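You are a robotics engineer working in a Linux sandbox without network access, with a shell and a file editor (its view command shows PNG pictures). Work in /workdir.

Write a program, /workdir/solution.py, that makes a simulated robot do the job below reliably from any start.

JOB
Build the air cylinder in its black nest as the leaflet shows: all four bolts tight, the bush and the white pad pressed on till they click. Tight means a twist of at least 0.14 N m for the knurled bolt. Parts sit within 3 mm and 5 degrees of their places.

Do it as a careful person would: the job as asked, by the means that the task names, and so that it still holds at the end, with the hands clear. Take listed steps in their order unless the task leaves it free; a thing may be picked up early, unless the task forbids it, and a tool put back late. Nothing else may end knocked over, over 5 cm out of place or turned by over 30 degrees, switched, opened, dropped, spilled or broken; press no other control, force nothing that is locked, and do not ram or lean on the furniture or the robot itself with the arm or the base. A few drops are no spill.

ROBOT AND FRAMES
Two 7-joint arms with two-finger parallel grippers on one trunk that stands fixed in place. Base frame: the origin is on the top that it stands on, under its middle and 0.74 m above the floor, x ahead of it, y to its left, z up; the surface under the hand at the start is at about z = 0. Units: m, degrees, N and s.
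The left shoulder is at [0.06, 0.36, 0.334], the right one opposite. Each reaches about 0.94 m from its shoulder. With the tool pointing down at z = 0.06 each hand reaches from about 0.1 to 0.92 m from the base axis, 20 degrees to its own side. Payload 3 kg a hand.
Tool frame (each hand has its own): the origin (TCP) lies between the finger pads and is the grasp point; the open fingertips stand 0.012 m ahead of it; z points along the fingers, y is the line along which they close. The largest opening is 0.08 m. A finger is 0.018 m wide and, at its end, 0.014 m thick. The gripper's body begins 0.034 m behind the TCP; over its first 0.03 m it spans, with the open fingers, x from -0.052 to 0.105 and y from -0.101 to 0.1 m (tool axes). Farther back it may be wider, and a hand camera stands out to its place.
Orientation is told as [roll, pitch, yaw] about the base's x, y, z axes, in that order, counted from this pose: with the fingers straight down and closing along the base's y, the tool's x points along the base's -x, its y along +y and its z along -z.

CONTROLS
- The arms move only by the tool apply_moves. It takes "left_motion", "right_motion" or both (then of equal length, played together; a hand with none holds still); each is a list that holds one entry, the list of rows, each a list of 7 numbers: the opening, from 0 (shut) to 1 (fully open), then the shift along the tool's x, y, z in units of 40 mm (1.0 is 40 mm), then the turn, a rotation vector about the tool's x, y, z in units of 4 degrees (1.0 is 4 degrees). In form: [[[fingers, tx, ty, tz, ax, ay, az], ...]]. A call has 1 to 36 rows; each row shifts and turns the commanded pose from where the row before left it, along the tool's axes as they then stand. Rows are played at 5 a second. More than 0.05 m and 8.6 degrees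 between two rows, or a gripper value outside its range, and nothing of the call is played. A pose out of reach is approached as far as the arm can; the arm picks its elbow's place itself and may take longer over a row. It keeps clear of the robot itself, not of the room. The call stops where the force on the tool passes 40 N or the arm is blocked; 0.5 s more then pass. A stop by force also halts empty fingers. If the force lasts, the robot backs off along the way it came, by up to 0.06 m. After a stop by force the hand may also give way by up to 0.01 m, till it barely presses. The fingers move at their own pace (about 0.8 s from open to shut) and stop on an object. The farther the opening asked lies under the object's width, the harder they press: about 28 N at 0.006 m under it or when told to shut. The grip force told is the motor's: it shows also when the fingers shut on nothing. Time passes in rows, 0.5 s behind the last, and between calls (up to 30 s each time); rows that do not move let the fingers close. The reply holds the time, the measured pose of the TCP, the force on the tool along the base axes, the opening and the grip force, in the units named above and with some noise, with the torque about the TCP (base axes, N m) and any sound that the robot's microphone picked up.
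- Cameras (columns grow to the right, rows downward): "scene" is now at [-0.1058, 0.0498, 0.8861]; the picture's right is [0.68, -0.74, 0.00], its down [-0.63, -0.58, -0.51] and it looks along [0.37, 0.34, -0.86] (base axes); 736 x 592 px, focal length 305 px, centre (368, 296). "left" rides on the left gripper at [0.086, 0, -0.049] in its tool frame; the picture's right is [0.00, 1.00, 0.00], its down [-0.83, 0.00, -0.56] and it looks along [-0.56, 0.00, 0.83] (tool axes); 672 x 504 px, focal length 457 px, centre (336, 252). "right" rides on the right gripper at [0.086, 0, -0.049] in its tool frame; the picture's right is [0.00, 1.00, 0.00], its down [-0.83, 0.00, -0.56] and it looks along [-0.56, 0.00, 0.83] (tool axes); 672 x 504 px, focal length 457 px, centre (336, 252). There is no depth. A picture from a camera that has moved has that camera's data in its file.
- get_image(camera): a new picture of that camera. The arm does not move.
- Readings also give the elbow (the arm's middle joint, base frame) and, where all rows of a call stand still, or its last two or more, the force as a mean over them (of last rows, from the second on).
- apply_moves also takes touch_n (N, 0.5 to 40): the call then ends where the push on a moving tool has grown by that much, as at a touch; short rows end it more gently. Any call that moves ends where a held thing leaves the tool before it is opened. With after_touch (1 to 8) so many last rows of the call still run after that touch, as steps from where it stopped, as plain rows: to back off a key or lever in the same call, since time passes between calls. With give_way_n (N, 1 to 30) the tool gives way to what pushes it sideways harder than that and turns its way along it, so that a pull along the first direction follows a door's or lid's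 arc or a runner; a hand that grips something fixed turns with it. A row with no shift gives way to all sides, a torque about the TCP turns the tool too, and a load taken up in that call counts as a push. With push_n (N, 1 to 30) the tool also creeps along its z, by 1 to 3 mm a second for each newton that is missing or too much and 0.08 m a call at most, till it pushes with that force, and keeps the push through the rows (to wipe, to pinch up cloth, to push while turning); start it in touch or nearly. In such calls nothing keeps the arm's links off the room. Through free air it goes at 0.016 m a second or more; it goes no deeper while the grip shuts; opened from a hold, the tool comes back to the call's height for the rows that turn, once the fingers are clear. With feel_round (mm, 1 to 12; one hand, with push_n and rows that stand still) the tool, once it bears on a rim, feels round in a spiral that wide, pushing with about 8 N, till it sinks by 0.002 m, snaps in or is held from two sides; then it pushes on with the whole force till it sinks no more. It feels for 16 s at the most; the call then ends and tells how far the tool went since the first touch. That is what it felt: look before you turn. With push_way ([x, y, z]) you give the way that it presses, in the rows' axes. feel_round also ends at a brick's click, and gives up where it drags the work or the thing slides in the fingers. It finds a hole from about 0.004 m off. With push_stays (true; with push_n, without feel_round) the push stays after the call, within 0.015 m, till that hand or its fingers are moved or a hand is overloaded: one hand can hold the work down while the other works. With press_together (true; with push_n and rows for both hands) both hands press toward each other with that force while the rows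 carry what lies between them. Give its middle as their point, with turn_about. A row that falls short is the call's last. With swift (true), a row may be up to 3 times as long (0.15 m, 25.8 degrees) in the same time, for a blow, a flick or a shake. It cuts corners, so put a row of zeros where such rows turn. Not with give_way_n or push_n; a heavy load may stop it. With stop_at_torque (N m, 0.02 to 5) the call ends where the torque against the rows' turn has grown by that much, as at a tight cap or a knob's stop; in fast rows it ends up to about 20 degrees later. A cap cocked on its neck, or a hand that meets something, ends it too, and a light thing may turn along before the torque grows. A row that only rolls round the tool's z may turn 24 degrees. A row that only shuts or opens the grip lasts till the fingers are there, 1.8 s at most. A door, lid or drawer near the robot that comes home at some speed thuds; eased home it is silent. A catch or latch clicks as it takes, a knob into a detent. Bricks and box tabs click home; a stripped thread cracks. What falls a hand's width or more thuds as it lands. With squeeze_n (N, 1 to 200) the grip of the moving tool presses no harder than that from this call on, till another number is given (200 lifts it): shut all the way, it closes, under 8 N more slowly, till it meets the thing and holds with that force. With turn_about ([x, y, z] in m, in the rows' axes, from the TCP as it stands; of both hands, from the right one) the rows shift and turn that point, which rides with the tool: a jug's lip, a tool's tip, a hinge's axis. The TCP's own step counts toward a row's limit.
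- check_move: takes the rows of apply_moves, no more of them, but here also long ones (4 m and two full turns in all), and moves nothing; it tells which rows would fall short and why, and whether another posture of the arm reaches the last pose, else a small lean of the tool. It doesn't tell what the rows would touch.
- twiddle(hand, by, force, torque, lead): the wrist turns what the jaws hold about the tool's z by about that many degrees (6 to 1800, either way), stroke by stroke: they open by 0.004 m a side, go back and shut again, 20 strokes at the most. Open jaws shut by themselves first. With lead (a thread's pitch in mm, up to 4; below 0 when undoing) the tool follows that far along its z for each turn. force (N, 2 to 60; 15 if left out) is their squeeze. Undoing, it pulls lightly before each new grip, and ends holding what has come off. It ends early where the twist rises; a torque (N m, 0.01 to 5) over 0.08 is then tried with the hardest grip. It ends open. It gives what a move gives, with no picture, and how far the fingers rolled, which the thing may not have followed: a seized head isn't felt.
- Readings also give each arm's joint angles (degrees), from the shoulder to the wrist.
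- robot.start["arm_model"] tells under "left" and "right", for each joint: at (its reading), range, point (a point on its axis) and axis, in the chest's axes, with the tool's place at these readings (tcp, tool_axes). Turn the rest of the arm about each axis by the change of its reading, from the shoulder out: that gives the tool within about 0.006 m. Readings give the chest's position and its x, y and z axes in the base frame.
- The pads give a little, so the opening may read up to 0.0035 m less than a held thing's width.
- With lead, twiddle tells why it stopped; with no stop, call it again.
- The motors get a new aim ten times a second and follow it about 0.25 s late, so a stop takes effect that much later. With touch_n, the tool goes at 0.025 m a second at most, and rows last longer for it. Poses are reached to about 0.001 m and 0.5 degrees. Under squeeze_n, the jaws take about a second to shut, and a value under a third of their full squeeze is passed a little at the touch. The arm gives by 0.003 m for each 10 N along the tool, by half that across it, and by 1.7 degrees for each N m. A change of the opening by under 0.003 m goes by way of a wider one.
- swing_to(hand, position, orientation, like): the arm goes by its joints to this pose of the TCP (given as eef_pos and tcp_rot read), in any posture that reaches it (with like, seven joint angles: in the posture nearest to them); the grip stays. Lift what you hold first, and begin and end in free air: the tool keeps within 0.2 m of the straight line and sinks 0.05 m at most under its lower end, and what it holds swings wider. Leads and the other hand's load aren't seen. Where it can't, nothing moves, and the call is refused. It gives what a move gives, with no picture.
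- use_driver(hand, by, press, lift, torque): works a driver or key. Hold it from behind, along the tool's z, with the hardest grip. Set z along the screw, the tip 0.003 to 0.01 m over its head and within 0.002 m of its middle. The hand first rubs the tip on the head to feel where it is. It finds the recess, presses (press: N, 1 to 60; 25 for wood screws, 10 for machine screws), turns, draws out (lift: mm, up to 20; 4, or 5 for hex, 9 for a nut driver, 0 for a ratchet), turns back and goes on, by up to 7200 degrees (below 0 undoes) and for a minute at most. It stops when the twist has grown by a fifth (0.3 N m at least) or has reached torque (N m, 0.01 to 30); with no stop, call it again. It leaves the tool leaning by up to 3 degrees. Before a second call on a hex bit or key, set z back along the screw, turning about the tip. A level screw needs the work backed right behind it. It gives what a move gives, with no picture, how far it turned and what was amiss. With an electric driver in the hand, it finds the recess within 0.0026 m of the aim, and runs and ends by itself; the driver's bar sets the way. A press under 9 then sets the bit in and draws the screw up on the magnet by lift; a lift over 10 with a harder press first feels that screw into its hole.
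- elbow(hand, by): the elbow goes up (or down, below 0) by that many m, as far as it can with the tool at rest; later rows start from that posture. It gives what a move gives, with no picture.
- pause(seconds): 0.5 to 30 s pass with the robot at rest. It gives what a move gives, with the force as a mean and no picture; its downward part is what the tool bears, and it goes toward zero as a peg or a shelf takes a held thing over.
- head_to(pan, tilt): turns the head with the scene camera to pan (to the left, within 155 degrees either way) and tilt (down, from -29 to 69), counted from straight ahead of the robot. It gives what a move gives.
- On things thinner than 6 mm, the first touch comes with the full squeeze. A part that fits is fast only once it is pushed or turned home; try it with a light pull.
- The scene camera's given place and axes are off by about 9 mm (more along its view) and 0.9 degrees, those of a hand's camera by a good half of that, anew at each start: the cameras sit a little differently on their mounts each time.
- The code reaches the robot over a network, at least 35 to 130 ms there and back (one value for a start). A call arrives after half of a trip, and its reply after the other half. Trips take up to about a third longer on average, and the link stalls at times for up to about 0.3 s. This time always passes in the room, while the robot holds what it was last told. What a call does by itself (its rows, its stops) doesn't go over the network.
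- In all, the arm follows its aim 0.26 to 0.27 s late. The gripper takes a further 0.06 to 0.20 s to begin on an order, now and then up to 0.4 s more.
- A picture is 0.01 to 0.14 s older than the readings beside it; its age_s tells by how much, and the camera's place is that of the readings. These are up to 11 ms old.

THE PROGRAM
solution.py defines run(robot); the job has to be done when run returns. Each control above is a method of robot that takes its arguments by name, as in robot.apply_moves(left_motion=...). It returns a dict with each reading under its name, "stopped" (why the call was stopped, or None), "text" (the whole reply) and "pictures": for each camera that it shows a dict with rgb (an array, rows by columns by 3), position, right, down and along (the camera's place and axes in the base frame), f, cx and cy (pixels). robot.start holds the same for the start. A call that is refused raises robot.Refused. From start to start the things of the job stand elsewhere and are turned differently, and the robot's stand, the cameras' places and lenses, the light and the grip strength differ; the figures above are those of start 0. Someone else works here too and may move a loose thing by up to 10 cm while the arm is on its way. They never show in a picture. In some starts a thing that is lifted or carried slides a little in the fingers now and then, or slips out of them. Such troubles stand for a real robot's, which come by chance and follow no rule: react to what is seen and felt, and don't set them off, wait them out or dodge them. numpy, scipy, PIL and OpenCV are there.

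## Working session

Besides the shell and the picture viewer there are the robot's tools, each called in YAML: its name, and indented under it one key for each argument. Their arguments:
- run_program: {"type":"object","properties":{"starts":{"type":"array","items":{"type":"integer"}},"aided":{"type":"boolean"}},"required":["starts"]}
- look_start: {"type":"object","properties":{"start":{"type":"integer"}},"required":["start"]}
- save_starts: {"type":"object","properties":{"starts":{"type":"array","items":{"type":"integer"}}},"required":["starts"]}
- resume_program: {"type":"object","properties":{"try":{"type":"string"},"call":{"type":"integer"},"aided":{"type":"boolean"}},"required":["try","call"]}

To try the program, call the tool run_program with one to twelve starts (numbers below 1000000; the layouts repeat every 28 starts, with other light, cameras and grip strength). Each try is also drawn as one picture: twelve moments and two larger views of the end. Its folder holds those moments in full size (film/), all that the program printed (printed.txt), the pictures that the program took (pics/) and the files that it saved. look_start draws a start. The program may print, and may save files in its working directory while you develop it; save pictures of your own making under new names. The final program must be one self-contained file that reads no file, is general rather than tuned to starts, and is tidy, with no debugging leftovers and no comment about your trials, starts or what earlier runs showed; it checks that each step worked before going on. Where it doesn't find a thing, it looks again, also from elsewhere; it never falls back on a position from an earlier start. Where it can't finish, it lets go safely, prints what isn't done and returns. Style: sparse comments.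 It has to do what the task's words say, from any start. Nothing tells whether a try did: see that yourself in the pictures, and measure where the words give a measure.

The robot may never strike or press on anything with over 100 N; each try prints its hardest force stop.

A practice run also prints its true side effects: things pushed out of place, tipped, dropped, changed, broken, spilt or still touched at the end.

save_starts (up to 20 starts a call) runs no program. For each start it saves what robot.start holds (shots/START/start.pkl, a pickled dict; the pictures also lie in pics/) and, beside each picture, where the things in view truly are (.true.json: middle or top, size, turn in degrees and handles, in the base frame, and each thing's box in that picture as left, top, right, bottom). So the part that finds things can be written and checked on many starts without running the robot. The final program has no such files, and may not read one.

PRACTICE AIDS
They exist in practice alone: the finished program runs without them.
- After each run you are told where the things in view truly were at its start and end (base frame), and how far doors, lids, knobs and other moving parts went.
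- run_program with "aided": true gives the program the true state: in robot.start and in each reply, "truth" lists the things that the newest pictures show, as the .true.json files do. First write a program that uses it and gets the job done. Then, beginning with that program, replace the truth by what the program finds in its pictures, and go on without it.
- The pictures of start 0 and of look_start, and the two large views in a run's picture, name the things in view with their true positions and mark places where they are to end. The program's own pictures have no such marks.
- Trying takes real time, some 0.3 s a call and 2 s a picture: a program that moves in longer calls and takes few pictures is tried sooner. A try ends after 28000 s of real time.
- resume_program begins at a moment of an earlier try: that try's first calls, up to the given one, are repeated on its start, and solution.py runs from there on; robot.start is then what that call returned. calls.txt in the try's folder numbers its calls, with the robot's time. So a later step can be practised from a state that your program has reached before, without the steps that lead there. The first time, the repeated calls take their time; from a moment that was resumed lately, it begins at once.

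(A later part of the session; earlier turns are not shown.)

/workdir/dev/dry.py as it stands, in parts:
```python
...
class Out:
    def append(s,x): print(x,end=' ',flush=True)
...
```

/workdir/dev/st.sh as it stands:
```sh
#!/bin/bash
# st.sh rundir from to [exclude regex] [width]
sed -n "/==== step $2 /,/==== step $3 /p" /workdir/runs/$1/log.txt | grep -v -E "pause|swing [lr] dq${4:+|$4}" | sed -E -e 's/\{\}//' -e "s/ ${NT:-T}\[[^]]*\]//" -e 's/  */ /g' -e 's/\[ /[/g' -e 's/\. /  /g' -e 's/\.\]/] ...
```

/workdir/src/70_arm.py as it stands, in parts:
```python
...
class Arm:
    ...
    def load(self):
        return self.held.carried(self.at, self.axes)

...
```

```bash
cd /workdir && dev/st.sh 028_start198 7 8 'err' 250 | head -70
```

```text
==== step 7 bush after call 363 real 693 cpu 65
>> take stance bush left rise 70 [425.1 404 26] [0 24 15] q[-8 9 0 145 4 49 4] cost 1.1 held [-3.3 0 15.4]
fit locate [368] bush [421.6 403.4 0] yaw -0.0 moved [-0.4 0.2 0] c 0.49 TRUE [421 403 11] z[0.0, 0.021] yaw -36.0 tilt 0
 369 apply l o36 d[0.3 0.3 0.1] -> [424.3 404.8 96.4] [0 24.1 15.2] F[-0.1 0.5 0] w36.4 
 370 apply l touch_n: 4.0 o36 d[-20.3 0 45.7] -> [425.1 404.8 46.4] [0 24.1 15.2] F[-0.1 -0.5 0.1] w36.4 
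fit locate [372] bush [421.6 403.2 0] yaw -0.0 moved [0 -0.2 0] c 0.45 TRUE [421 403 11] z[0.0, 0.021] yaw -36.0 tilt 0
 373 apply l o36 d[0.1 -0.2 0] -> [425 404.8 46.4] [0 24 15.2] F[0.6 -1 0] w36.4 
 374 apply l touch_n: 4.0 o36 d[-8.1 0 18.3] -> [424.4 405.1 27.1] [0 24.1 15.2] F[0.1 -0.1 -0.1] w36.4 
 375 apply l o0 -> [424.4 405.1 27.2] [0 24 15.2] F[0.2 -0.5 1.1] w22.7 
 376 apply l o0 d[28.5 0 -63.9] -> [424.5 404.2 96.7] [0 24 15.2] F[0.2 0.9 -0.4] w22.7 
fit match [378] bush [421.5 403.1 69.2] yaw 15.0 lean [-0.2 0] moved [-0.3 -0.1 -0.3] c 0.55 TRUE [421 403 80] z[0.069, 0.091] yaw -36.0 tilt 1
fit match [378] bush [421.6 403.1 68.9] yaw 15.0 lean [0.1 0] moved [-0.2 -0.1 -0.6] c 0.55 TRUE [421 403 80] z[0.069, 0.091] yaw -36.0 tilt 1
fit match [378] bush [421.5 403.1 69] yaw 15.0 moved [-0.2 -0.1 -0.6] c 0.55 TRUE [421 403 80] z[0.069, 0.091] yaw -36.0 tilt 1
>> put bush stance bush left rise 79 [333.4 466.3 126] [0 24 22.5] q[-21 -18 -1 156 0 66 1] cost 1.0 held [-3.3 0 15.4]
fit match [385] bush [330.5 464.7 177.8] yaw 22.1 lean [-0.2 -0.2] moved [0 0.1 -0.2] c 0.56 TRUE [330 465 189] z[0.178, 0.2] yaw -28.0 tilt 1
fit match [385] bush [330.6 464.7 177.6] yaw 22.1 lean [-0.1 -0.1] moved [0.1 0.1 -0.4] c 0.57 TRUE [330 465 189] z[0.178, 0.2] yaw -28.0 tilt 1
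fit match [385] bush [330.6 464.7 177.6] yaw 22.1 lean [-0.1 -0.1] moved [0.1 0.1 -0.4] c 0.57 TRUE [330 465 189] z[0.178, 0.2] yaw -28.0 tilt 1
fit locate [385] piston [330.3 465.2 32] yaw -0.0 moved [-0.1 0.1 0] c 0.55 TRUE [330 465 88] z[0.032, 0.144] yaw 8.0 tilt 0
 386 apply l o0 d[-0.1 0.2 -0.1] -> [333.3 465.8 205.1] [0 23.9 22.3] F[0.2 -0.4 -0.2] w22.5 
 387 apply l touch_n: 5.0 o0 d[-10.3 0.1 23.2] -> [334.4 466.4 179.4] [0 23.9 22.3] F[1 0 -0.5] w22.5 
fit match [389] bush [331.7 465.2 152.2] yaw 22.1 lean [-0.1 -0.2] moved [0 0 -0.1] c 0.54 TRUE [331 465 163] z[0.153, 0.174] yaw -28.0 tilt 1
fit match [389] bush [331.7 465.2 152.2] yaw 22.1 lean [0.1 -0.1] moved [0 0 -0.2] c 0.54 TRUE [331 465 163] z[0.153, 0.174] yaw -28.0 tilt 1
fit match [389] bush [331.7 465.2 152.1] yaw 22.1 lean [0.1 -0.1] moved [0 0 -0.2] c 0.54 TRUE [331 465 163] z[0.153, 0.174] yaw -28.0 tilt 1
fit locate [389] piston [330.9 465.3 32] yaw -0.0 moved [0.7 0 0] c 0.59 TRUE [330 465 88] z[0.032, 0.144] yaw 8.0 tilt 0
 390 apply l o0 d[-0.5 -0.2 -0.2] -> [334.3 466.4 179.5] [0 23.9 22.3] F[-0.2 -0.6 -0.1] w22.5 
 391 apply l touch_n: 5.0 o0 d[-1.6 0 3.6] -> [333 466.5 176.1] [0 23.9 22.3] F[-0.1 -0.4 0.3] w22.5 
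 392 apply l touch_n: 6.0 o0 d[-21.6 0.2 48.8] -> [333.5 465.9 127.4] [0 23.8 22.3] F[0.1 0.5 0] w22.5 TOUCH {heard: snap}
 393 apply l o30 -> [333.5 465.9 127.4] [0 23.8 22.3] F[-0.2 -0.7 0] w30.5 
>> confirm bush 
 394 apply l o30 d[31.3 -0.3 -71] -> [332.7 466.7 204] [0 23.8 22.3] F[1 -0.8 -0.5] w30.5 
 395 apply l o80 -> [332.7 466.8 203.8] [0 23.8 22.3] F[0.5 -0.1 0.3] w80.1 
fit locate [397] bush [330.5 465.1 100] yaw -0.0 moved [-0.4 -0.2 0] c 0.57 TRUE [330 465 111] z[0.1, 0.121] yaw -28.0 tilt 0
>> line_up front head [330.1 466.1 90] yaw -0.1
==== step 8 bolt after call 400 real 749 cpu 69
```

```bash
cd /workdir && for r in 209 222 215 208 201; do echo == $r; grep -n -B3 -A1 -E "TROUBLE|REFUSED|passed 40|force on the tool pass|blocked" runs/028_start$r/log.txt | grep -v -E "err|^--" | sed -E -e 's/ T\[[^]]*\]//' -e 's/  */ /g' | cut -c1-260 | head -40; done
```

```text
== 209
639- 481 655s apply r 'touch_n': 4.0 o36 d[-2.1 0. 19.9] r[0. 0. 0.] -> [369.6 -45.1 28. ] [ 0.1 6.1 45. ] F[0.7 0.4 0. ] w36.4 q[ 82 28 -30 140 36 26 -25] 
641:!! TROUBLE in take the right arm cannot get where it should
642- 482 656s apply r o36 d[ 7.2 0.1 -67.5] r[0. 0. 0.] -> [365.9 -44.8 94.6] [ 0. 6. 45.1] F[0.2 0.2 0.2] w36.4 q[ 92 16 -43 144 22 32 -15] 
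== 222
213- 180 253s apply r 'touch_n': 4.0 o50 d[-13.8 0. 31.1] r[0. 0. 0.] -> [414.2 419.2 64.1] [ 0. 24. -127.4] F[ 0.6 -0.2 0.5] w49.8 q[ 67 71 -2 51 -7 34 -161] 
215:!! TROUBLE in take the right arm cannot get where it should
216- 181 255s apply r o50 d[ 27.6 0. -62. ] r[0. 0. 0.] -> [413.8 418.4 130.5] [ 0. 24. -127.4] F[-0.3 -0.1 0.3] w49.8 q[ 66 63 -1 57 -8 37 -161] 
342- 270 382s apply r 'touch_n': 4.0 o40 d[ 0. 0. 19.5] r[0. 0. 0.] -> [222. 46.4 16.2] [ 0. -0.1 -157.5] F[1. 0.1 0.5] w40.1 q[ 67 24 1 146 -2 10 -133] 
344:!! TROUBLE in take the right arm cannot get where it should
345- 271 383s apply r o40 d[ -0.1 0. -67.5] r[0. 0. 0.] -> [221.2 46.6 81.6] [ 0. -0.1 -157.4] F[ 0.2 -0.1 -0.3] w40.1 q[ 67 12 1 149 0 19 -134] 
362- 284 401s apply r o0 d[0. 0. 0.] r[0. 0. 0.] -> [222.8 45.3 13.7] [ 0.1 0.1 82.5] F[-0.2 0.6 0.2] w26.7 q[ 67 25 1 146 -2 9 -13] 
363- 285 403s apply r o0 d[ 0. 0. -70.] r[0. 0. 0.] -> [222.6 46. 84.9] [ 0.1 0.1 82.5] F[0.8 0.5 0.3] w0.0 q[ 66 12 2 149 -1 19 -13] stopped in row 7 (right hand): the held thing left the tool; the commanded pose is now the measured one 
364:!! TROUBLE in take the magnet ring has left the fingers
365- 286 405s apply r o8 d[0. 0. 0.] r[0. 0. 0.] -> [222.6 45.9 84.8] [ 0.1 0.1 82.4] F[0.4 0.7 0.4] w8.0 q[ 66 12 2 149 -1 19 -13] 
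736- 546 747s apply r o0 d[0. 0. 0.] r[0. 0. 0.] -> [390.7 77.4 126.6] [-0.2 0.2 7.5] F[ 0.8 -0.2 0.5] w17.3 q[ 50 19 3 128 -2 34 47] 
737- 547 749s apply r o0 d[ 0. 0. -70.] r[0. 0. 0.] -> [391.1 77. 172.4] [0. 0.1 7.5] F[ 0.2 -0.2 0. ] w0.2 q[ 49 13 4 127 -1 40 46] stopped in row 7 (right hand): the held thing left the tool; the commanded pose is now the measured one 
738:!! TROUBLE in take the bolt has left the fingers
739- 548 750s apply r o8 d[0. 0. 0.] r[0. 0. 0.] -> [391.1 77. 172.4] [-0.1 0.1 7.5] F[-0.4 0.1 0.2] w7.8 q[ 49 13 4 127 -1 40 46] 
== 215
147- 126 164s apply r o0 d[0. 0. 0.] r[0. 0. 0.] -> [280.5 265.6 61.5] [ 0. 0. -164.9] F[-0.1 0.2 0. ] w0.0 q[ 62 42 9 100 -10 39 -118] 
148- 127 165s apply r o0 d[-1. -0.1 0. ] r[0. 0. 0.] -> [279.4 265.2 61.3] [ 0. 0. -164.9] F[-0.2 -0.5 -0.2] w0.0 q[ 62 42 9 100 -10 39 -118] 
150: 128 167s apply r 'touch_n': 4.0 o0 d[ 0.1 0. 23. ] r[0. 0. 0.] -> [278.5 266.3 46.4] [ -0.1 0.1 -164.9] F[ 0.3 0.3 -0.4] w0.0 q[ 62 44 9 99 -10 38 -118] stopped in row 7 (right hand): the force on the tool passed its limit at 40 N (the readings are from a
360-fit is_gone [290] magnet ring [460.2 -34. -0. ] yaw 150.0 lean [-0. 0.] moved [-0.1 0.1 0. ] c 0.03 TRUE [368. -34. 5.] z[0.0, 0.009] yaw 97.0 tilt 0
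361-fit locate [290] magnet ring [459.6 -33.6 -0. ] yaw 150.0 lean [-0. 0.] moved [-0.7 0.5 0. ] c 0.03 TRUE [368. -34. 5.] z[0.0, 0.009] yaw 97.0 tilt 0
362:!! TROUBLE in take the magnet ring is no longer where it was
363- 291 400s apply r o40 d[ -0. 0. -50.5] r[0. 0. 0.] -> [460.3 -33.7 83.7] [ 0.2 0.1 45.2] F[ 0.5 -0.3 -0.7] w40.1 q[ 52 21 -12 134 10 26 -13] 
== 208
624- 463 649s apply r 'touch_n': 4.0 o36 d[-5.2 0. 49.7] r[0. 0. 0.] -> [358.5 378.5 46.5] [ -0.1 5.9 -135. ] F[0.6 0.7 0.4] w35.5 q[ 67 66 3 56 -6 52 -154] 
626-fit locate [465] bush [360. 379.7 0. ] yaw -0.0 lean [0. 0.] moved [0.3 0.4 0. ] c 0.03 TRUE [421. 353. 11.] z[0.0, 0.021] yaw 122.0 tilt 0
627:!! TROUBLE in take the bush is no longer where it was
628- 466 652s apply r o36 d[ 5.2 0. -49.7] r[0. 0. 0.] -> [360.5 378.1 94.5] [ 0. 5.8 -135. ] F[ 0.2 0.3 -0.1] w35.5 q[ 66 61 3 59 -6 55 -154] 
== 201
507-fit is_gone [392] bush [302.4 429.6 0. ] yaw -0.0 lean [0. 0.] moved [-0.2 0. 0. ] c 0.03 TRUE [295. 515. 11.] z[0.0, 0.021] yaw 24.0 tilt 0
508-fit locate [392] bush [302.4 429.6 0. ] yaw -0.0 lean [0. 0.] moved [-0.2 -0. 0. ] c 0.03 TRUE [295. 515. 11.] z[0.0, 0.021] yaw 24.0 tilt 0
509:!! TROUBLE in take the bush is no longer where it was
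510- 393 512s apply r o36 d[ 10.4 0. -48.9] r[0. 0. 0.] -> [302.2 427.4 96.3] [ 0.2 11.8 -97.4] F[0.2 0.1 0.1] w36.3 q[ 54 71 37 53 -40 54 -176] 
```

```bash
cd /workdir && grep -n "heard" runs/028_start198/log.txt | sed -E -e 's/  */ /g' | cut -c1-330; grep -c "pop" runs/02[0-8]_*/log.txt | grep -v ":0"
```

```text
510: 392 486s apply l 'touch_n': 6.0 o0 d[-21.6 0.2 48.8] r[0. 0. 0.] -> [333.5 465.9 127.4] [ 0. 23.8 22.3] F[0.1 0.5 0. ] T[ 1. -6. -1.] w22.5 q[-19 -6 -3 159 0 51 1] stopped in row 14 (left hand): the force on the tool changed by as much as was asked; the commanded pose now l {'heard': 'snap'}
873: 663 974s apply l 'turn_about': [-0.0, 0.0, 0.0], 'swift': 1.0, 'stop_at_torque': 0.1 o0 d[0.2 0. 0.2] r[35.3 0. 48.5] -> [316.4 444.9 142.3] [ -0.2 -36.1 -175.1] F[-1.7 -2.7 1. ] T[-11. -5. 10.] w16.5 q[ -5 -4 -10 155 -7 65 -184] {'heard': 'pop'}
1353: 1063 1684s apply l 'touch_n': 6.0 o0 d[ 8.5 -0.1 19.1] r[0. 0. 0.] -> [331.8 465.2 157.4] [ 0.1 -23.8 -142.6] F[ 0.4 -0.9 0.7] T[ 2. -1. 0.] w20.2 q[ -24 -12 0 159 7 56 -171] stopped in row 6 (left hand): the force on the tool changed by as much as was asked; the commanded pose now li {'heard': 'snap'}
runs/020_start112/log.txt:1
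runs/020_start118/log.txt:1
runs/020_start121/log.txt:1
runs/022_start112/log.txt:1
runs/024_start148/log.txt:1
runs/024_start152/log.txt:1
runs/024_start153/log.txt:1
runs/028_start198/log.txt:1
```

```bash
cd /workdir && dev/st.sh 028_start215 1 2 '' 330 | tail -32
```

```text
 116 apply r o0 d[-0.1 0 0] -> [279.4 265.4 83.4] [0 0 -164.9] F[-0.5 1.1 -0.3] w25.0 
 err [-0.1 -0.1 -0.6] [0 -0.2 0.1] foot [279.3 265.4 67.3]
 117 apply r touch_n: 5.0 o0 d[0.1 0 29.9] -> [279.6 266 54.6] [0 0 -164.9] F[-0.1 0.4 0.2] w25.0 
 err [0.1 0.5 0.5] [0 -0.2 0.1] foot [279.5 266 38.5]
fit match [119] cushion ring [279.1 265.7 39.1] yaw -165.0 lean [-0.1 0] moved [-0.2 0.1 -0.1] c 0.41 TRUE [280 266 44] z[0.039, 0.049] yaw 17.0 tilt 0
fit match [119] cushion ring [277.5 265 37.8] yaw -165.0 lean [0.7 0.3] moved [-1.8 -0.7 -1.3] c 0.44 TRUE [280 266 44] z[0.039, 0.049] yaw 17.0 tilt 0
fit match [119] cushion ring [277.4 264.9 37.8] yaw -165.0 lean [0.8 0.3] moved [-1.9 -0.7 -1.3] c 0.44 TRUE [280 266 44] z[0.039, 0.049] yaw 17.0 tilt 0
fit locate [119] rear head [279.3 265.4 8] yaw 0.0 moved [0 -0.1 0] c 0.44 TRUE [272 265 20] z[0.008, 0.032] yaw -90.0 tilt 0
 120 apply r o0 d[0.1 0.2 0] -> [279.6 266 54.7] [0 0 -164.9] F[0.9 -0.2 1.1] w25.0 
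 err [0 0.6 0.6] [0 -0.2 0.1] foot [279.3 266.1 38.6]
 121 apply r touch_n: 5.0 o0 d[0 0 3.9] -> [279.8 265.7 50] [0 0 -164.9] F[-0.2 -1 -0.1] w25.0 
 err [0.2 0.3 -0.1] [0 -0.2 0.1] foot [279.5 265.8 33.9]
 122 apply r touch_n: 6.0 o0 d[0 0 5.3] -> [279.7 265.9 45.5] [0 0 -164.9] F[-0.5 0.5 0.5] w25.0 
 err [0.1 0.5 0.6] [0 -0.2 0.1] foot [279.4 266 29.4]
 123 apply r o0 d[0 0 -0.7] -> [279.7 265.9 45.5] [0 0 -164.9] F[-0.5 0 0] w25.0 
 err [0.1 0.5 -0.1] [0 -0.2 0.1] foot [279.4 266 29.4]
 124 apply r o33 -> [279.7 265.9 45.5] [0 0 -164.9] F[-1 -0.5 -0.6] w32.9 
>> press cushion ring
 125 apply r o33 d[-0.1 0 -16.4] -> [280.4 265.3 61.2] [0 0 -164.9] F[0.3 0.1 0] w32.9 
 err [0.8 -0.1 -0.8] [0 -0.2 0.1]
 126 apply r o0 -> [280.5 265.6 61.5] [0 0 -164.9] F[-0.1 0.2 0] w0.0 
 127 apply r o0 d[-1 -0.1 0] -> [279.4 265.2 61.3] [0 0 -164.9] F[-0.2 -0.5 -0.2] w0.0 
 err [0.8 0 -0.7] [0 -0.2 0.1]
 128 apply r touch_n: 4.0 o0 d[0.1 0 23] -> [278.5 266.3 46.4] [-0.1 0.1 -164.9] F[0.3 0.3 -0.4] w0.0 stopped in row 7 (right hand): the force on the tool passed its limit at 40 N (the readings are from after the 
 err [-0.1 1.1 7.4] [0.1 -0.3 0.1]
 129 apply r push_n: 5.0 o0 -> [278.4 266.6 44.1] [0 0 -164.9] F[-0.6 -2.3 3.9] w0.3 
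>> confirm cushion ring 
 130 apply r o0 d[-0.2 0 -39.9] -> [277.7 265.1 80.6] [-0.1 0.1 -164.9] F[-0.4 0.2 -0.5] w0.0 
 err [-0.7 -1.5 -3.4] [0.1 -0.3 0.1]
 131 apply r o80 -> [277.7 265.2 80.5] [-0.1 0.1 -164.9] F[-0.5 -0.2 0] w80.0 
fit locate [133] cushion ring [279.5 264.8 22] yaw 0.0 moved [0.2 -0.6 0] c 0.42 TRUE [280 265 27] z[0.022, 0.032] yaw 16.0 tilt 0
==== step 2 barrel after call 133 real 295 cpu 24
```

```bash
cd /workdir && sed -n 628,642p runs/028_start209/log.txt | sed -E -e 's/ T\[[^]]*\]//' -e 's/  */ /g' | cut -c1-260; echo; sed -n 200,216p runs/028_start222/log.txt | grep -v swing | sed -E -e 's/ T\[[^]]*\]//' -e 's/  */ /g' | cut -c1-260; sed -n 325,345p runs/028_start222/log.txt | grep -v swing| sed -E -e 's/ T\[[^]]*\]//' -e 's/  */ /g' | cut -c1-260
```

```text
 471 643s swing r dq 0 -> [253.4 232.6 172.7] [ -4.8 7.1 147.3] F[-0.7 0.1 -0.1] w80.2 q[ 82 23 -9 113 -7 42 -69] 
 472 645s swing r dq 4 -> [196.9 183.7 160.1] [ -4.4 -0.5 107.9] F[-0.4 -0.7 0.4] w80.2 q[ 98 17 -22 127 4 35 -34] 
 473 646s swing r dq 4 -> [368.5 -46. 95.9] [ 0.4 6. 44.6] F[-0.1 -0.7 1.2] w80.2 q[ 92 16 -44 144 23 32 -16] 
fit locate [475] bush [367.5 -45.2 0. ] yaw -0.0 lean [0. 0.] moved [-0.1 0.5 0. ] c 0.53 TRUE [367. -45. 11.] z[0.0, 0.021] yaw -108.0 tilt 0
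 476 649s apply r o36 d[-0.3 0.4 -0. ] r[-0. -0. -0.] -> [368.6 -45.4 95.9] [ 0. 6. 45.] F[ 0.7 -0.1 0. ] w36.4 q[ 92 16 -44 144 22 32 -15] 
 err [ 0.5 -0.8 -0. ] [-0. 0. 0.]
 477 651s apply r 'touch_n': 4.0 o36 d[-5.2 0. 49.7] r[0. 0. 0.] -> [369.2 -46.7 46.3] [ 0. 6.1 45. ] F[ 0.6 -0.3 -0.9] w36.4 q[ 85 24 -34 142 32 27 -23] 
 err [ 1.1 -2.1 0.4] [-0.1 0.1 0. ]
fit locate [479] bush [367.5 -45. 0. ] yaw -0.0 lean [0. 0.] moved [-0. 0.2 0. ] c 0.49 TRUE [367. -45. 11.] z[0.0, 0.021] yaw -108.0 tilt 0
 480 653s apply r o36 d[-0.1 0.2 -0. ] r[0. 0. 0.] -> [369.2 -45.4 47.5] [ 0.1 6. 45. ] F[ 0.2 -0.2 -0.5] w36.4 q[ 85 24 -34 142 32 28 -22] 
 err [ 1.1 -1. 1.6] [ 0.1 0.1 -0. ]
 481 655s apply r 'touch_n': 4.0 o36 d[-2.1 0. 19.9] r[0. 0. 0.] -> [369.6 -45.1 28. ] [ 0.1 6.1 45. ] F[0.7 0.4 0. ] w36.4 q[ 82 28 -30 140 36 26 -25] 
 err [ 1.5 -0.7 2.1] [-0. 0.1 -0. ]
!! TROUBLE in take the right arm cannot get where it should
 482 656s apply r o36 d[ 7.2 0.1 -67.5] r[0. 0. 0.] -> [365.9 -44.8 94.6] [ 0. 6. 45.1] F[0.2 0.2 0.2] w36.4 q[ 92 16 -43 144 22 32 -15] 

>> take stance barrel right rise 70 [414.5 417.9 62. ] [ 0. 24. -127.5] q[ 67. 62. -1. 57. -7. 37. -161.] cost 1.0 held [-10.6 0. 24.8]
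fit locate [174] barrel [414.4 418.1 0. ] yaw -0.0 lean [0. 0.] moved [-0.4 -0.1 0. ] c 0.60 TRUE [414. 418. 35.] z[0.0, 0.07] yaw -147.0 tilt 0
 175 247s apply r o50 d[-0.3 -0.2 -0.1] r[ 0. 0. -0.] -> [414.5 417.8 132. ] [ 0. 24. -127.4] F[ 0. -0.3 -1.5] w49.8 q[ 67 62 -2 58 -6 37 -162] 
 err [ 0.3 0. -0. ] [-0. 0. 0.1]
 176 249s apply r 'touch_n': 4.0 o50 d[-14.6 0. 32.9] r[0. 0. 0.] -> [414.6 419.7 96.1] [ 0. 24. -127.4] F[ 0.4 0.4 -0.2] w49.8 q[ 67 67 -2 54 -7 35 -161] 
 err [0.4 1.9 0.1] [-0. 0. 0.1]
fit locate [178] barrel [414.5 417.9 0. ] yaw -0.0 lean [0. 0.] moved [ 0.1 -0.2 0. ] c 0.58 TRUE [414. 418. 35.] z[0.0, 0.07] yaw -147.0 tilt 0
 179 251s apply r o50 d[-0.1 0.2 -0. ] r[0. 0. 0.] -> [413.7 420.2 96.1] [ 0. 24.1 -127.4] F[-0.5 0.7 -0.1] w49.8 q[ 67 67 -2 54 -7 35 -161] 
 err [-0.5 2.6 0.1] [ 0.1 -0.1 0.1]
 180 253s apply r 'touch_n': 4.0 o50 d[-13.8 0. 31.1] r[0. 0. 0.] -> [414.2 419.2 64.1] [ 0. 24. -127.4] F[ 0.6 -0.2 0.5] w49.8 q[ 67 71 -2 51 -7 34 -161] 
 err [-0. 1.6 2.1] [-0. 0. 0.1]
!! TROUBLE in take the right arm cannot get where it should
 181 255s apply r o50 d[ 27.6 0. -62. ] r[0. 0. 0.] -> [413.8 418.4 130.5] [ 0. 24. -127.4] F[-0.3 -0.1 0.3] w49.8 q[ 66 63 -1 57 -8 37 -161] 
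 err [-1.1 -3.6 -5. ] [-0.1 -0. 0.1]
 256 365s apply r o80 d[0. 0. 0.] r[0. 0. 0.] -> [328.6 212.7 227.1] [ 0.2 -55. 179.8] F[ 0.4 -0.3 0.3] w80.1 q[ 45 43 10 77 36 97 -133] 
fit locate [258] piston [330.9 215.8 32. ] yaw -0.0 lean [0. 0.] moved [0.7 0.2 0. ] c 0.51 TRUE [331. 216. 88.] z[0.032, 0.144] yaw -136.0 tilt 0
==== step 4 magnet ring after call 258 real 598 cpu 62
>> take stance magnet ring right rise 70 [221.4 46. 13.7] [ 0. 0. -157.5] q[ 68. 12. 0. 149. -0. 19. -134.] cost 0.2 held [0. 0. 9.1]
fit locate [264] magnet ring [221.1 45.9 0. ] yaw 60.0 lean [-0. 0.] moved [-0.3 -0.1 0. ] c 0.62 TRUE [221. 46. 5.] z[0.0, 0.009] yaw -74.0 tilt 0
 265 375s apply r o40 d[-0.3 -0. 0. ] r[ 0. 0. -0.] -> [221.1 46.5 83.9] [ 0. -0.1 -157.5] F[-0.5 -0.3 0.1] w40.1 q[ 67 12 1 149 0 19 -134] 
 err [-0. 0.6 0.2] [-0. 0.1 0. ]
 266 378s apply r 'touch_n': 4.0 o40 d[ 0. 0. 50.5] r[0. 0. 0.] -> [220.5 46.8 34.6] [ 0. -0.1 -157.5] F[0.7 0. 0.4] w40.1 q[ 67 21 1 147 -2 12 -133] 
 err [-0.6 0.9 1.4] [-0. 0.1 0. ]
fit locate [268] magnet ring [220.9 45.8 0. ] yaw 60.0 lean [-0. 0.] moved [-0.2 -0.2 0. ] c 0.65 TRUE [221. 46. 5.] z[0.0, 0.009] yaw -74.0 tilt 0
 269 380s apply r o40 d[-0.2 0.1 -0. ] r[0. 0. 0.] -> [219.3 46.3 34.7] [ 0. -0.1 -157.5] F[ 0. 0. -0.4] w40.1 q[ 67 21 1 147 -2 12 -133] 
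 err [-1.6 0.5 1.5] [-0. 0.1 0. ]
 270 382s apply r 'touch_n': 4.0 o40 d[ 0. 0. 19.5] r[0. 0. 0.] -> [222. 46.4 16.2] [ 0. -0.1 -157.5] F[1. 0.1 0.5] w40.1 q[ 67 24 1 146 -2 10 -133] 
 err [1.1 0.6 2.5] [-0. 0.1 0. ]
!! TROUBLE in take the right arm cannot get where it should
 271 383s apply r o40 d[ -0.1 0. -67.5] r[0. 0. 0.] -> [221.2 46.6 81.6] [ 0. -0.1 -157.4] F[ 0.2 -0.1 -0.3] w40.1 q[ 67 12 1 149 0 19 -134] 
```

```bash
cd /workdir && for r in 020_start112 020_start118 020_start121 022_start112 024_start148 024_start152 024_start153; do echo == $r; grep -n -E "heard|>> reseat" runs/$r/log.txt | sed -E -e 's/  */ /g' -e 's/stopped in row[^{]*/STOP /' -e 's/ q\[[^]]*\]//' | cut -c1-250; done; sed -n 855,880p runs/028_start198/log.txt | grep -v -E "swing|err" | sed -E -e 's/  */ /g' -e 's/stopped in row[^{]*/STOP /' -e 's/ q\[[^]]*\]//' | cut -c1-250
```

```text
== 020_start112
462: 381 465s apply l 'touch_n': 6 o0 d[-16.4 0. 51.5] r[0. 0. 0.] -> [333. 466.4 126.4] [-0.1 17.5 22.4] F[-0.9 0.2 0.5] w23.0 STOP {'heard': 'snap'}
722: 594 791s twidd l 'by': 360, 'force': 15, 'torque': 0.18, 'lead': 1.0 -> [350.2 488. 149.4] [ -0.5 -0.1 -15.2] F[-1.2 1.6 1. ] w16.8 it has come off its thread and is still held {'heard': 'pop', 'fingers rolled': 60.0, 'strokes': 2}
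== 020_start118
542: 463 595s apply r 'touch_n': 6 o0 d[16.9 -0.1 51.3] r[0. 0. 0.] -> [331.6 365.3 126.5] [ 0.1 -17.9 172.4] F[-0.1 0. 0.5] w22.8 STOP {'heard': 'snap', 'stops so far': '1, the hardest at 40 N'}
782: 654 897s twidd r 'by': 160, 'force': 15, 'torque': 0.18, 'lead': 1.0 -> [353. 386.5 146.2] [ 0.4 0.4 25.1] F[0. 0.9 0. ] w17.1 it has come off its thread and is still held {'heard': 'pop', 'stops so far': '1, the hardest at 40 N', 'fingers rolle
== 020_start121
459: 382 462s apply r 'touch_n': 6 o0 d[ 0.2 -0.1 54. ] r[0. 0. 0.] -> [331.3 266.7 125.1] [ 0. -0.3 22.8] F[0.2 0.3 1.2] w22.8 STOP {'heard': 'snap'}
684: 558 728s twidd r 'by': 160, 'force': 15, 'torque': 0.18, 'lead': 1.0 -> [351.9 286.7 147.9] [0.4 0. 4.7] F[-0.2 0.9 0.3] w17.1 it has come off its thread and is still held {'heard': 'pop', 'fingers rolled': 140.0, 'strokes': 3}
== 022_start112
94: 638 987s apply l 'turn_about': [0.0, 0.0, 0.0], 'swift': 1.0, 'stop_at_torque': 0.12 o14 d[-0. 0. 0.] r[-0. 0. 0.] -> [312.7 444.4 144.3] [-0.2 30. -5.2] F[ 1. -1.9 1.2] T[-6. -7. 5.] w17.3 {'heard': 'pop'}
== 024_start148
678: 527 756s apply r 'touch_n': 6.0 o0 d[ 0.4 0.1 52.8] r[0. 0. 0.] -> [332.5 216.8 125.7] [ 0.1 -0.4 22.3] F[ 0.4 -0.7 0.7] T[ 1. -7. 0.] w23.0 STOP {'heard': 'snap'}
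1214: 931 1827s apply r 'push_n': 15.0, 'push_way': [-0.2, 0.0, 0.98] o0 d[0. 0. 0.] r[0. 0. 0.] -> [332.9 209. 164.5] [ -0.3 11.1 104.7] F[-0.9 -4.1 13.6] T[6. 9. 4.] w0.1 {'heard': 'pop'}
== 024_start152
565: 439 689s apply r 'touch_n': 6.0 o0 d[-5.1 -0.2 52.4] r[0. 0. 0.] -> [330.4 266.7 126.8] [ 0.4 5.3 75.2] F[-1.3 -0.3 -0.1] T[ 3. 5. -3.] w23.2 STOP {'heard': 'snap'}
1095: 841 1770s apply r 'push_n': 18.0, 'push_way': [0.01, 0.0, 1.0] o0 d[0. 0. 0.] r[0. 0. 0.] -> [330.1 263.8 150.7] [-0.3 -0.7 90. ] F[-3.3 -4. 18.3] T[-4. 13. 0.] w20.8 {'heard': 'pop'}
1096: 842 1772s apply r o29 d[0. 0. 0.] r[0. 0. 0.] -> [330.2 263.8 150.7] [-0.3 -0.7 90. ] F[0. 0.1 0.5] T[ 1. 1. -1.] w29.1 {'heard': 'snap'}
== 024_start153
657: 498 764s apply r 'touch_n': 6.0 o0 d[-10.7 -0.1 51.9] r[0. 0. 0.] -> [331.4 266.8 127.2] [ 0.1 11.8 67.5] F[-0.3 -1.3 -0.3] T[-5. -4. 1.] w22.9 STOP {'heard': 'snap'}
1141: 871 1824s apply r 'touch_n': 6.0 o0 d[-0.1 -0. 10.4] r[0. 0. 0.] -> [329.9 263.7 157.7] [ 0.1 0.3 89.5] F[ 0.6 -0.4 0.1] T[-5. 0. 0.] w19.1 STOP {'heard': 'pop'}
1146: 874 1830s apply r 'push_n': 10.0, 'push_way': [-0.01, -0.0, 1.0], 'feel_round': 3.0 o0 d[0. 0. 0.] r[0. 0. 0.] -> [329.7 264.7 135.2] [ 0.5 1. 90. ] F[0.5 0. 0.4] T[0. 3. 1.] w19.1 STOP {'the right tool went since the first touch': [-0.0009, 0.
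1200: 910 1874s apply r 'push_n': 10.0, 'push_way': [0.01, -0.0, 1.0], 'feel_round': 3.0 o0 d[0. 0. 0.] r[0. 0. 0.] -> [330. 265.6 153.5] [-0.1 -0.7 90.2] F[ 0.5 -0.4 0.7] T[ 9. -1. 0.] w20.7 STOP {'the right tool went since the first touch': [-0.000
 645 946s apply l 'turn_about': [-0.0, 0.0, 0.0], 'swift': 1.0, 'stop_at_torque': 0.1 o0 d[0.2 0. 0.2] r[35.3 0. 48.5] -> [314.7 444.4 142.8] [ 0.1 -36.2 -175.1] F[-2.4 -2.9 0.5] T[-10. 2. 5.] w16.7 
 646 947s apply l 'turn_about': [-0.0, 0.0, 0.0], 'swift': 1.0 o23 d[-0.1 0. -0.1] r[-17.6 0. -24.3] -> [315.5 447.3 142.6] [ -0.4 -36.2 -144.5] F[-1.4 -2. 3.2] T[ 9. 3. -2.] w22.9 
 647 949s apply l 'turn_about': [-0.0, 0.0, 0.0], 'swift': 1.0 o0 d[-0.1 0. -0.1] r[-17.6 0. -24.3] -> [312.8 448.9 143.5] [ 0. -36. -115.1] F[-2.4 -3.5 5.5] T[ -6. -13. -2.] w17.0 
 648 950s apply l 'turn_about': [-0.0, 0.0, 0.0], 'swift': 1.0, 'stop_at_torque': 0.1 o0 d[0.2 0. 0.2] r[35.3 0. 48.5] -> [315.2 444.9 142.8] [ 0.2 -36.4 -174.9] F[-3.5 -4. 4.7] T[-16. -3. -2.] w17.0 
 649 952s apply l 'turn_about': [-0.0, 0.0, 0.0], 'swift': 1.0 o23 d[-0.1 0. -0.1] r[-17.6 0. -24.3] -> [315.9 447.3 142.5] [ -0.4 -36.1 -144.5] F[ 2.1 -1. 0. ] T[3. 2. 0.] w22.8 
 650 954s apply l 'turn_about': [-0.0, 0.0, 0.0], 'swift': 1.0 o0 d[-0.1 0. -0.1] r[-17.6 0. -24.3] -> [312.5 448.2 143.5] [ -0.2 -36.2 -114.9] F[-3.6 -4.4 6.5] T[-4. -2. 1.] w17.0 
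 651 955s apply l 'turn_about': [-0.0, 0.0, 0.0], 'swift': 1.0, 'stop_at_torque': 0.1 o0 d[0.2 0. 0.2] r[35.3 0. 48.5] -> [314.9 445.1 142.8] [ 0.1 -36.3 -174.8] F[-3.2 -3.7 2.2] T[-6. 7. -1.] w17.0 
 652 956s apply l 'turn_about': [-0.0, 0.0, 0.0], 'swift': 1.0 o23 d[-0.1 0. -0.1] r[-17.6 0. -24.3] -> [316.2 447.3 142.5] [ -0.4 -36. -144.8] F[ 1.7 -1.2 0.5] T[ 4. 4. -3.] w22.4 
 653 958s apply l 'turn_about': [-0.0, 0.0, 0.0], 'swift': 1.0 o0 d[-0.1 0. -0.1] r[-17.6 0. -24.3] -> [312.1 448.5 143.3] [ -0.1 -36.1 -115.1] F[-2.5 -3.5 5.4] T[ -5. -14. -1.] w17.0 
 654 959s apply l 'turn_about': [-0.0, 0.0, 0.0], 'swift': 1.0, 'stop_at_torque': 0.1 o0 d[0.2 0. 0.2] r[35.3 0. 48.5] -> [315.1 444.4 142.7] [ -0.1 -36.3 -174.8] F[-5.4 -4. 7.4] T[-3. 3. 1.] w17.0 
 655 961s apply l 'turn_about': [-0.0, 0.0, 0.0], 'swift': 1.0 o23 d[-0.1 0. -0.1] r[-17.6 0. -24.3] -> [316.2 447.6 141.8] [ -0.6 -36. -144.5] F[ 2.1 -1.6 0.4] T[ 3. -1. -14.] w22.5 
 656 963s apply l 'turn_about': [-0.0, 0.0, 0.0], 'swift': 1.0 o0 d[-0.1 0. -0.1] r[-17.6 0. -24.3] -> [313.4 448.4 142.9] [ -0.4 -35.9 -114.8] F[-3.9 -3.7 6.9] T[-3. -1. 3.] w16.8 
 657 964s apply l 'turn_about': [-0.0, 0.0, 0.0], 'swift': 1.0, 'stop_at_torque': 0.1 o0 d[0.2 0. 0.2] r[35.3 0. 48.5] -> [315.3 445.9 142.6] [ 0.2 -36.3 -174.9] F[-3.1 -3.3 1.6] T[-12. -2. -1.] w16.8 
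 658 966s apply l 'turn_about': [-0.0, 0.0, 0.0], 'swift': 1.0 o23 d[-0.1 0. -0.1] r[-17.6 0. -24.3] -> [316.7 448. 142.3] [ -0.3 -36. -144.6] F[0.8 0. 1. ] T[ 6. 0. -4.] w22.6 
 659 968s apply l 'turn_about': [-0.0, 0.0, 0.0], 'swift': 1.0 o0 d[-0.1 0. -0.1] r[-17.6 0. -24.3] -> [313.3 448.1 143. ] [ -0.2 -36.1 -114.8] F[-1.8 -2.5 3. ] T[-1. -5. -4.] w16.8 
 660 969s apply l 'turn_about': [-0.0, 0.0, 0.0], 'swift': 1.0, 'stop_at_torque': 0.1 o0 d[0.2 0. 0.2] r[35.3 0. 48.5] -> [315.6 445. 142.7] [ 0.1 -36.5 -174.9] F[-2.8 -4.8 3.5] T[-16. -3. 3.] w16.9 
 661 971s apply l 'turn_about': [-0.0, 0.0, 0.0], 'swift': 1.0 o23 d[-0.1 0. -0.1] r[-17.6 0. -24.3] -> [317.2 448.7 142.6] [ -0.2 -35.9 -144.8] F[ 1.9 -1.7 4. ] T[ 7. 4. -3.] w22.4 
 662 973s apply l 'turn_about': [-0.0, 0.0, 0.0], 'swift': 1.0 o0 d[-0.1 0. -0.1] r[-17.6 0. -24.3] -> [314.3 450.6 142.8] [ 0. -35.9 -115. ] F[-2.3 1.7 1.9] T[-3. -3. -5.] w16.5 
 663 974s apply l 'turn_about': [-0.0, 0.0, 0.0], 'swift': 1.0, 'stop_at_torque': 0.1 o0 d[0.2 0. 0.2] r[35.3 0. 48.5] -> [316.4 444.9 142.3] [ -0.2 -36.1 -175.1] F[-1.7 -2.7 1. ] T[-11. -5. 10.] w16.5 {'heard': 'pop'}
 664 975s apply l 'turn_about': [-0.0, 0.0, 0.0], 'swift': 1.0 o23 d[-0.1 0. -0.1] r[-17.6 0. -24.3] -> [316.7 448.6 142.4] [ -0.6 -36. -144.5] F[ 1.9 -1.1 1.3] T[ 4. -2. -4.] w22.3 
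 665 977s apply l 'turn_about': [-0.0, 0.0, 0.0], 'swift': 1.0 o0 d[-0.1 0. -0.1] r[-17.6 0. -24.3] -> [313.5 448.6 143.3] [ -0.2 -36.1 -115. ] F[-3.3 -3.6 7.2] T[ 0. -5. -4.] w17.0 
 666 978s apply l 'turn_about': [-0.0, 0.0, 0.0], 'swift': 1.0, 'stop_at_torque': 0.1 o0 d[0.2 0. 0.2] r[35.3 0. 48.5] -> [315.4 445.5 142.8] [ 0.1 -36.3 -174.8] F[-3.2 -3.2 6. ] T[-4. -2. 8.] w17.0 
 667 980s apply l 'turn_about': [-0.0, 0.0, 0.0], 'swift': 1.0 o23 d[-0.1 0. -0.1] r[-17.6 0. -24.3] -> [317.1 448.4 141.7] [ -0.5 -36. -145. ] F[ 1.9 -0.1 0.7] T[ 3. 3. -13.] w22.9 
 668 982s apply l 'turn_about': [-0.0, 0.0, 0.0], 'swift': 1.0 o0 d[-0.1 0. -0.1] r[-17.6 0. -24.3] -> [313.4 448.7 143.1] [ -0.5 -36.2 -114.6] F[-4.3 -3.7 6.7] T[ 2. -1. -3.] w17.3 
 669 983s apply l 'turn_about': [-0.0, 0.0, 0.0], 'swift': 1.0, 'stop_at_torque': 0.1 o0 d[0.2 0. 0.2] r[35.3 0. 48.5] -> [316. 444.9 142.3] [ 0.2 -36.2 -174.9] F[-4.7 -4.8 6.7] T[-15. 10. 0.] w17.3 
 670 985s apply l 'turn_about': [-0.0, 0.0, 0.0], 'swift': 1.0 o23 d[-0.1 0. -0.1] r[-17.6 0. -24.3] -> [317.8 448.8 141.9] [ -0.6 -36.1 -144.6] F[ 1.3 -1.5 1.4] T[ 7. 4. -17.] w22.5 
```

```bash
cd /workdir && grep -n -A22 ">> reseat" runs/028_start198/log.txt | grep -v -E "swing|err" | sed -E -e 's/  */ /g' -e 's/stopped in row[^{]*/STOP /' -e 's/ q\[[^]]*\]//' | cut -c1-250
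```

```text
1182:>> reseat bush
1183- 936 1523s apply l o36 d[0. 0. 0.] r[0. 0. 0.] -> [311.8 486.4 182.5] [ 0. -29.9 165.1] F[-0.4 -0.7 1. ] T[ 1. -4. -1.] w35.8 
1197->> press bush
1198- 950 1540s apply l o36 d[0. 0. 0.] r[0. 0. 0.] -> [331.5 465.3 205.1] [0.1 6.2 0.1] F[-0.3 -0.7 0.3] T[-4. 2. 0.] w35.8 
1200- 951 1541s apply l o13 d[0. 0. 0.] r[0. 0. 0.] -> [331.5 465.3 205.1] [0.1 6.2 0.1] F[ 0.3 -0.3 0.2] T[-1. 0. 3.] w12.9 
1201- 952 1542s apply l o13 d[ 8.5 -0. 0.9] r[0. 0. 0.] -> [322.6 465. 204.8] [0.1 6.2 0.1] F[-0.5 0. -0.8] T[ 1. -3. 1.] w12.9 
1203- 953 1546s apply l 'touch_n': 4.0 o13 d[-7.9 0. 75.4] r[0. 0. 0.] -> [323.5 465.2 151.5] [0.1 6.2 0.1] F[0.8 0. 0.1] T[-1. 0. 0.] w12.9 STOP 
--
1209:>> reseat bush
1210- 957 1554s apply l o36 d[0. 0. 0.] r[0. 0. 0.] -> [322.7 465.1 198.7] [0.1 6.1 0.1] F[0.9 0.6 0.7] T[1. 1. 4.] w35.9 
1212->> press bush
1213- 959 1555s apply l o36 d[0. 0. 0.] r[0. 0. 0.] -> [331.9 465. 205.1] [0.1 6.1 0.1] F[ 0.3 0. -0.2] T[-3. 0. -1.] w35.9 
1215- 960 1556s apply l o13 d[0. 0. 0.] r[0. 0. 0.] -> [331.9 465. 205.1] [0.1 6.1 0.1] F[0.4 0.6 0.9] T[-2. 4. 1.] w12.7 
1216- 961 1557s apply l o13 d[ 8.5 -0. 0.9] r[0. 0. 0.] -> [323.2 465.1 203.9] [0.1 6.1 0.1] F[ 0.2 -0.3 0.1] T[-1. 4. 5.] w12.7 
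1218- 962 1562s apply l 'touch_n': 4.0 o13 d[-7.9 0. 75.4] r[0. 0. 0.] -> [322.9 465. 151.5] [0.1 6.2 0.1] F[ 0. -0.1 0.8] T[-2. 0. 1.] w12.7 STOP 
1220- 963 1563s apply l 'push_n': 10.0, 'push_way': [-0.1, 0.0, 0.99] o13 d[0. 0. 0.] r[0. 0. 0.] -> [322.9 465. 151.4] [0.1 6.2 0.1] F[ 0. -1.2 9.8] T[-5. 7. 3.] w12.7 
1221- 964 1565s apply l 'push_n': 20.0, 'push_way': [-0.1, 0.0, 0.99] o13 d[0. 0. 0.] r[0. 0. 0.] -> [323. 465.1 151.3] [0.1 6.3 0.1] F[-2.2 -1.5 19. ] T[-9. 17. -2.] w12.7 
1222- 965 1566s apply l o13 d[ 5.6 -0. -53.3] r[0. 0. 0.] -> [322.5 465.2 198.5] [0.2 6.1 0.1] F[0.2 1. 0.4] T[1. 0. 4.] w12.7 
1224-==== step 12 wiper ring after call 965 real 2785 cpu 142
1225->> take stance wiper ring right rise 70 [266.2 222.7 15.5] [ 0. 24. 52.5] cost 1.1 held [-1.4 0. 11.4]
1226- 966 1571s apply r o80 d[0. 0. 0.] r[0. 0. 0.] -> [ 265.2 -359.9 745.3] [ 0. -20. 0.1] F[ 0.1 -0.3 0.2] T[-1. 0. 0.] w79.6 
```

```bash
cd /workdir && cat > /tmp/b.py <<'E'
import pickle,sys,glob
for run in sys.argv[1:]:
    f=open(f'{run}/rec.pkl','rb'); out=[]; last=None
    while True:
        try: a=pickle.load(f)
        except Exception: break
        if a[0]=='view':
            T={t['name']:t for t in a[6] or []}
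            t=T.get('guide bush')
            if t and .105<t['centre'][2]<.115:
                k=(t['yaw'],t['centre'][2],tuple(t['foot_top_z']))
                if k!=last: out.append((a[1],k)); last=k; full=t
    print(run[5:],out)
print(full)
E
python /tmp/b.py runs/028_* runs/024_start148 runs/024_start152 runs/024_start153; ls runs/028_start198; tail -5 runs/028_start198/printed.txt; grep -n ">> run_down\|>> tighten" runs/028_start198/log.txt
```

```text
028_start198 [(397, (-28.0, 0.111, (0.1, 0.121))), (523, (-29.0, 0.111, (0.1, 0.121))), (608, (-28.0, 0.111, (0.1, 0.121))), (694, (-27.0, 0.111, (0.1, 0.121))), (743, (-2.0, 0.111, (0.1, 0.121))), (810, (-2.0, 0.11, (0.1, 0.121))), (824, (-1.0, 0.11, (0.1, 0.121))), (913, (0.0, 0.11, (0.1, 0.121))), (986, (-1.0, 0.11, (0.1, 0.121))), (1068, (0.0, 0.11, (0.1, 0.121)))]
028_start201 [(464, (106.0, 0.112, (0.101, 0.122))), (491, (106.0, 0.111, (0.1, 0.121))), (721, (107.0, 0.111, (0.1, 0.121))), (760, (106.0, 0.111, (0.1, 0.121))), (799, (107.0, 0.111, (0.1, 0.121))), (828, (106.0, 0.111, (0.1, 0.121))), (840, (107.0, 0.111, (0.1, 0.121))), (852, (106.0, 0.111, (0.1, 0.121))), (877, (107.0, 0.111, (0.1, 0.121)))]
028_start204 [(484, (129.0, 0.112, (0.101, 0.122))), (501, (129.0, 0.111, (0.1, 0.121))), (569, (128.0, 0.111, (0.1, 0.121))), (641, (129.0, 0.111, (0.1, 0.121))), (682, (128.0, 0.111, (0.1, 0.121))), (728, (130.0, 0.111, (0.1, 0.121))), (767, (129.0, 0.111, (0.1, 0.121))), (807, (130.0, 0.111, (0.1, 0.121))), (825, (129.0, 0.111, (0.1, 0.121))), (847, (128.0, 0.111, (0.1, 0.121))), (861, (129.0, 0.111, (0.1, 0.121))), (876, (128.0, 0.111, (0.1, 0.121))), (887, (129.0, 0.111, (0.1, 0.121))), (952, (128.0, 0.111, (0.1, 0.121))), (959, (129.0, 0.111, (0.1, 0.121)))]
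028_start206 [(537, (114.0, 0.111, (0.1, 0.121))), (579, (113.0, 0.111, (0.1, 0.121))), (616, (114.0, 0.111, (0.1, 0.121))), (687, (115.0, 0.111, (0.1, 0.121))), (728, (114.0, 0.111, (0.1, 0.121))), (774, (115.0, 0.111, (0.1, 0.121))), (882, (114.0, 0.111, (0.1, 0.121))), (936, (113.0, 0.111, (0.1, 0.121))), (948, (114.0, 0.111, (0.1, 0.121)))]
028_start207 [(538, (-89.0, 0.111, (0.1, 0.121))), (709, (-90.0, 0.111, (0.1, 0.121))), (797, (-88.0, 0.111, (0.1, 0.121))), (836, (-89.0, 0.111, (0.1, 0.121))), (890, (-88.0, 0.111, (0.1, 0.121))), (917, (-89.0, 0.111, (0.1, 0.121))), (929, (-90.0, 0.111, (0.1, 0.121))), (1034, (-89.0, 0.111, (0.1, 0.121))), (1058, (-90.0, 0.111, (0.1, 0.121))), (1071, (-89.0, 0.111, (0.1, 0.121))), (1108, (-90.0, 0.111, (0.1, 0.121))), (1122, (-89.0, 0.111, (0.1, 0.121)))]
028_start208 [(518, (-12.0, 0.111, (0.1, 0.121))), (560, (-13.0, 0.111, (0.1, 0.121))), (598, (-12.0, 0.111, (0.1, 0.121))), (709, (-13.0, 0.111, (0.1, 0.121))), (755, (-12.0, 0.111, (0.1, 0.121))), (876, (-13.0, 0.111, (0.1, 0.121))), (904, (-12.0, 0.111, (0.1, 0.121))), (916, (-13.0, 0.111, (0.1, 0.121))), (939, (-14.0, 0.111, (0.1, 0.121))), (952, (-13.0, 0.111, (0.1, 0.121)))]
028_start209 [(521, (86.0, 0.111, (0.1, 0.121))), (597, (87.0, 0.111, (0.1, 0.121))), (629, (86.0, 0.111, (0.1, 0.121))), (667, (88.0, 0.111, (0.1, 0.121))), (708, (87.0, 0.111, (0.1, 0.121))), (862, (86.0, 0.111, (0.1, 0.121))), (874, (87.0, 0.111, (0.1, 0.121))), (886, (86.0, 0.111, (0.1, 0.121))), (912, (87.0, 0.111, (0.1, 0.121)))]
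028_start210 [(532, (-101.0, 0.111, (0.1, 0.121))), (580, (-102.0, 0.111, (0.1, 0.121))), (614, (-100.0, 0.111, (0.1, 0.121))), (650, (-101.0, 0.111, (0.1, 0.121))), (771, (-100.0, 0.111, (0.1, 0.121))), (850, (-101.0, 0.111, (0.1, 0.121))), (867, (-100.0, 0.111, (0.1, 0.121))), (891, (-101.0, 0.111, (0.1, 0.121))), (955, (-100.0, 0.111, (0.1, 0.121))), (992, (-101.0, 0.111, (0.1, 0.121))), (1017, (-100.0, 0.111, (0.1, 0.121))), (1053, (-101.0, 0.111, (0.1, 0.121))), (1066, (-100.0, 0.111, (0.1, 0.121)))]
028_start212 []
028_start215 [(467, (149.0, 0.111, (0.1, 0.121))), (577, (148.0, 0.111, (0.1, 0.121))), (613, (149.0, 0.111, (0.1, 0.121))), (699, (150.0, 0.111, (0.1, 0.121))), (778, (149.0, 0.111, (0.1, 0.121))), (792, (150.0, 0.111, (0.1, 0.121))), (804, (149.0, 0.111, (0.1, 0.121))), (817, (148.0, 0.111, (0.1, 0.121))), (833, (149.0, 0.111, (0.1, 0.121))), (848, (148.0, 0.111, (0.1, 0.121))), (887, (149.0, 0.111, (0.1, 0.121))), (913, (148.0, 0.111, (0.1, 0.121))), (926, (149.0, 0.111, (0.1, 0.121))), (976, (148.0, 0.111, (0.1, 0.121))), (989, (149.0, 0.111, (0.1, 0.121))), (1006, (150.0, 0.111, (0.1, 0.121))), (1085, (149.0, 0.111, (0.1, 0.121)))]
028_start219 [(433, (60.0, 0.111, (0.1, 0.121))), (530, (61.0, 0.111, (0.1, 0.121))), (567, (60.0, 0.111, (0.1, 0.121))), (646, (59.0, 0.111, (0.1, 0.121))), (691, (61.0, 0.111, (0.1, 0.121))), (730, (60.0, 0.111, (0.1, 0.121))), (784, (61.0, 0.111, (0.1, 0.121))), (798, (59.0, 0.111, (0.1, 0.121))), (812, (60.0, 0.111, (0.1, 0.121))), (840, (59.0, 0.111, (0.1, 0.121))), (852, (60.0, 0.111, (0.1, 0.121))), (864, (61.0, 0.111, (0.1, 0.121)))]
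028_start222 [(460, (31.0, 0.111, (0.1, 0.121))), (595, (32.0, 0.111, (0.1, 0.121))), (629, (31.0, 0.111, (0.1, 0.121))), (719, (32.0, 0.111, (0.1, 0.121))), (828, (31.0, 0.111, (0.1, 0.121))), (904, (30.0, 0.111, (0.1, 0.121))), (916, (31.0, 0.111, (0.1, 0.121))), (928, (32.0, 0.111, (0.1, 0.121))), (940, (31.0, 0.111, (0.1, 0.121)))]
024_start148 [(533, (144.0, 0.111, (0.1, 0.121))), (565, (145.0, 0.111, (0.1, 0.121))), (596, (144.0, 0.111, (0.1, 0.121))), (707, (143.0, 0.111, (0.1, 0.121))), (937, (143.0, 0.11, (0.1, 0.121)))]
024_start152 [(445, (-39.0, 0.111, (0.1, 0.121))), (509, (-40.0, 0.111, (0.1, 0.121))), (672, (-41.0, 0.111, (0.1, 0.121)))]
024_start153 [(504, (-86.0, 0.111, (0.1, 0.121))), (569, (-85.0, 0.111, (0.1, 0.121))), (600, (-86.0, 0.111, (0.1, 0.121))), (682, (-87.0, 0.111, (0.1, 0.121))), (873, (-87.0, 0.11, (0.1, 0.121))), (880, (-90.0, 0.111, (0.1, 0.121)))]
{'name': 'guide bush', 'centre': [0.33, 0.265, 0.111], 'size': [0.024, 0.024, 0.021], 'yaw': -90.0, 'tilt': 0, 'foot_top_z': [0.1, 0.121]}
calls.txt
film
film.png
log.txt
pics
printed.txt
rec.pkl
solution.py
state0.pkl
state1.pkl
state10.pkl
state11.pkl
state12.pkl
state13.pkl
state2.pkl
state3.pkl
state4.pkl
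state5.pkl
state6.pkl
state7.pkl
state8.pkl
state9.pkl
Not certain: no click of the bush was heard
770:>> run_down bolt 1 
809:>> run_down bolt 2
891:>> run_down bolt 3
943:>> run_down bolt 4
1021:>> run_down bolt 1
1043:>> tighten bolt 1 
1057:>> tighten bolt 2 
1074:>> tighten bolt 3 
1092:>> tighten bolt 4 
1110:>> tighten bolt 1 
1128:>> tighten bolt 2 
1146:>> tighten bolt 3 
1164:>> tighten bolt 4 
```

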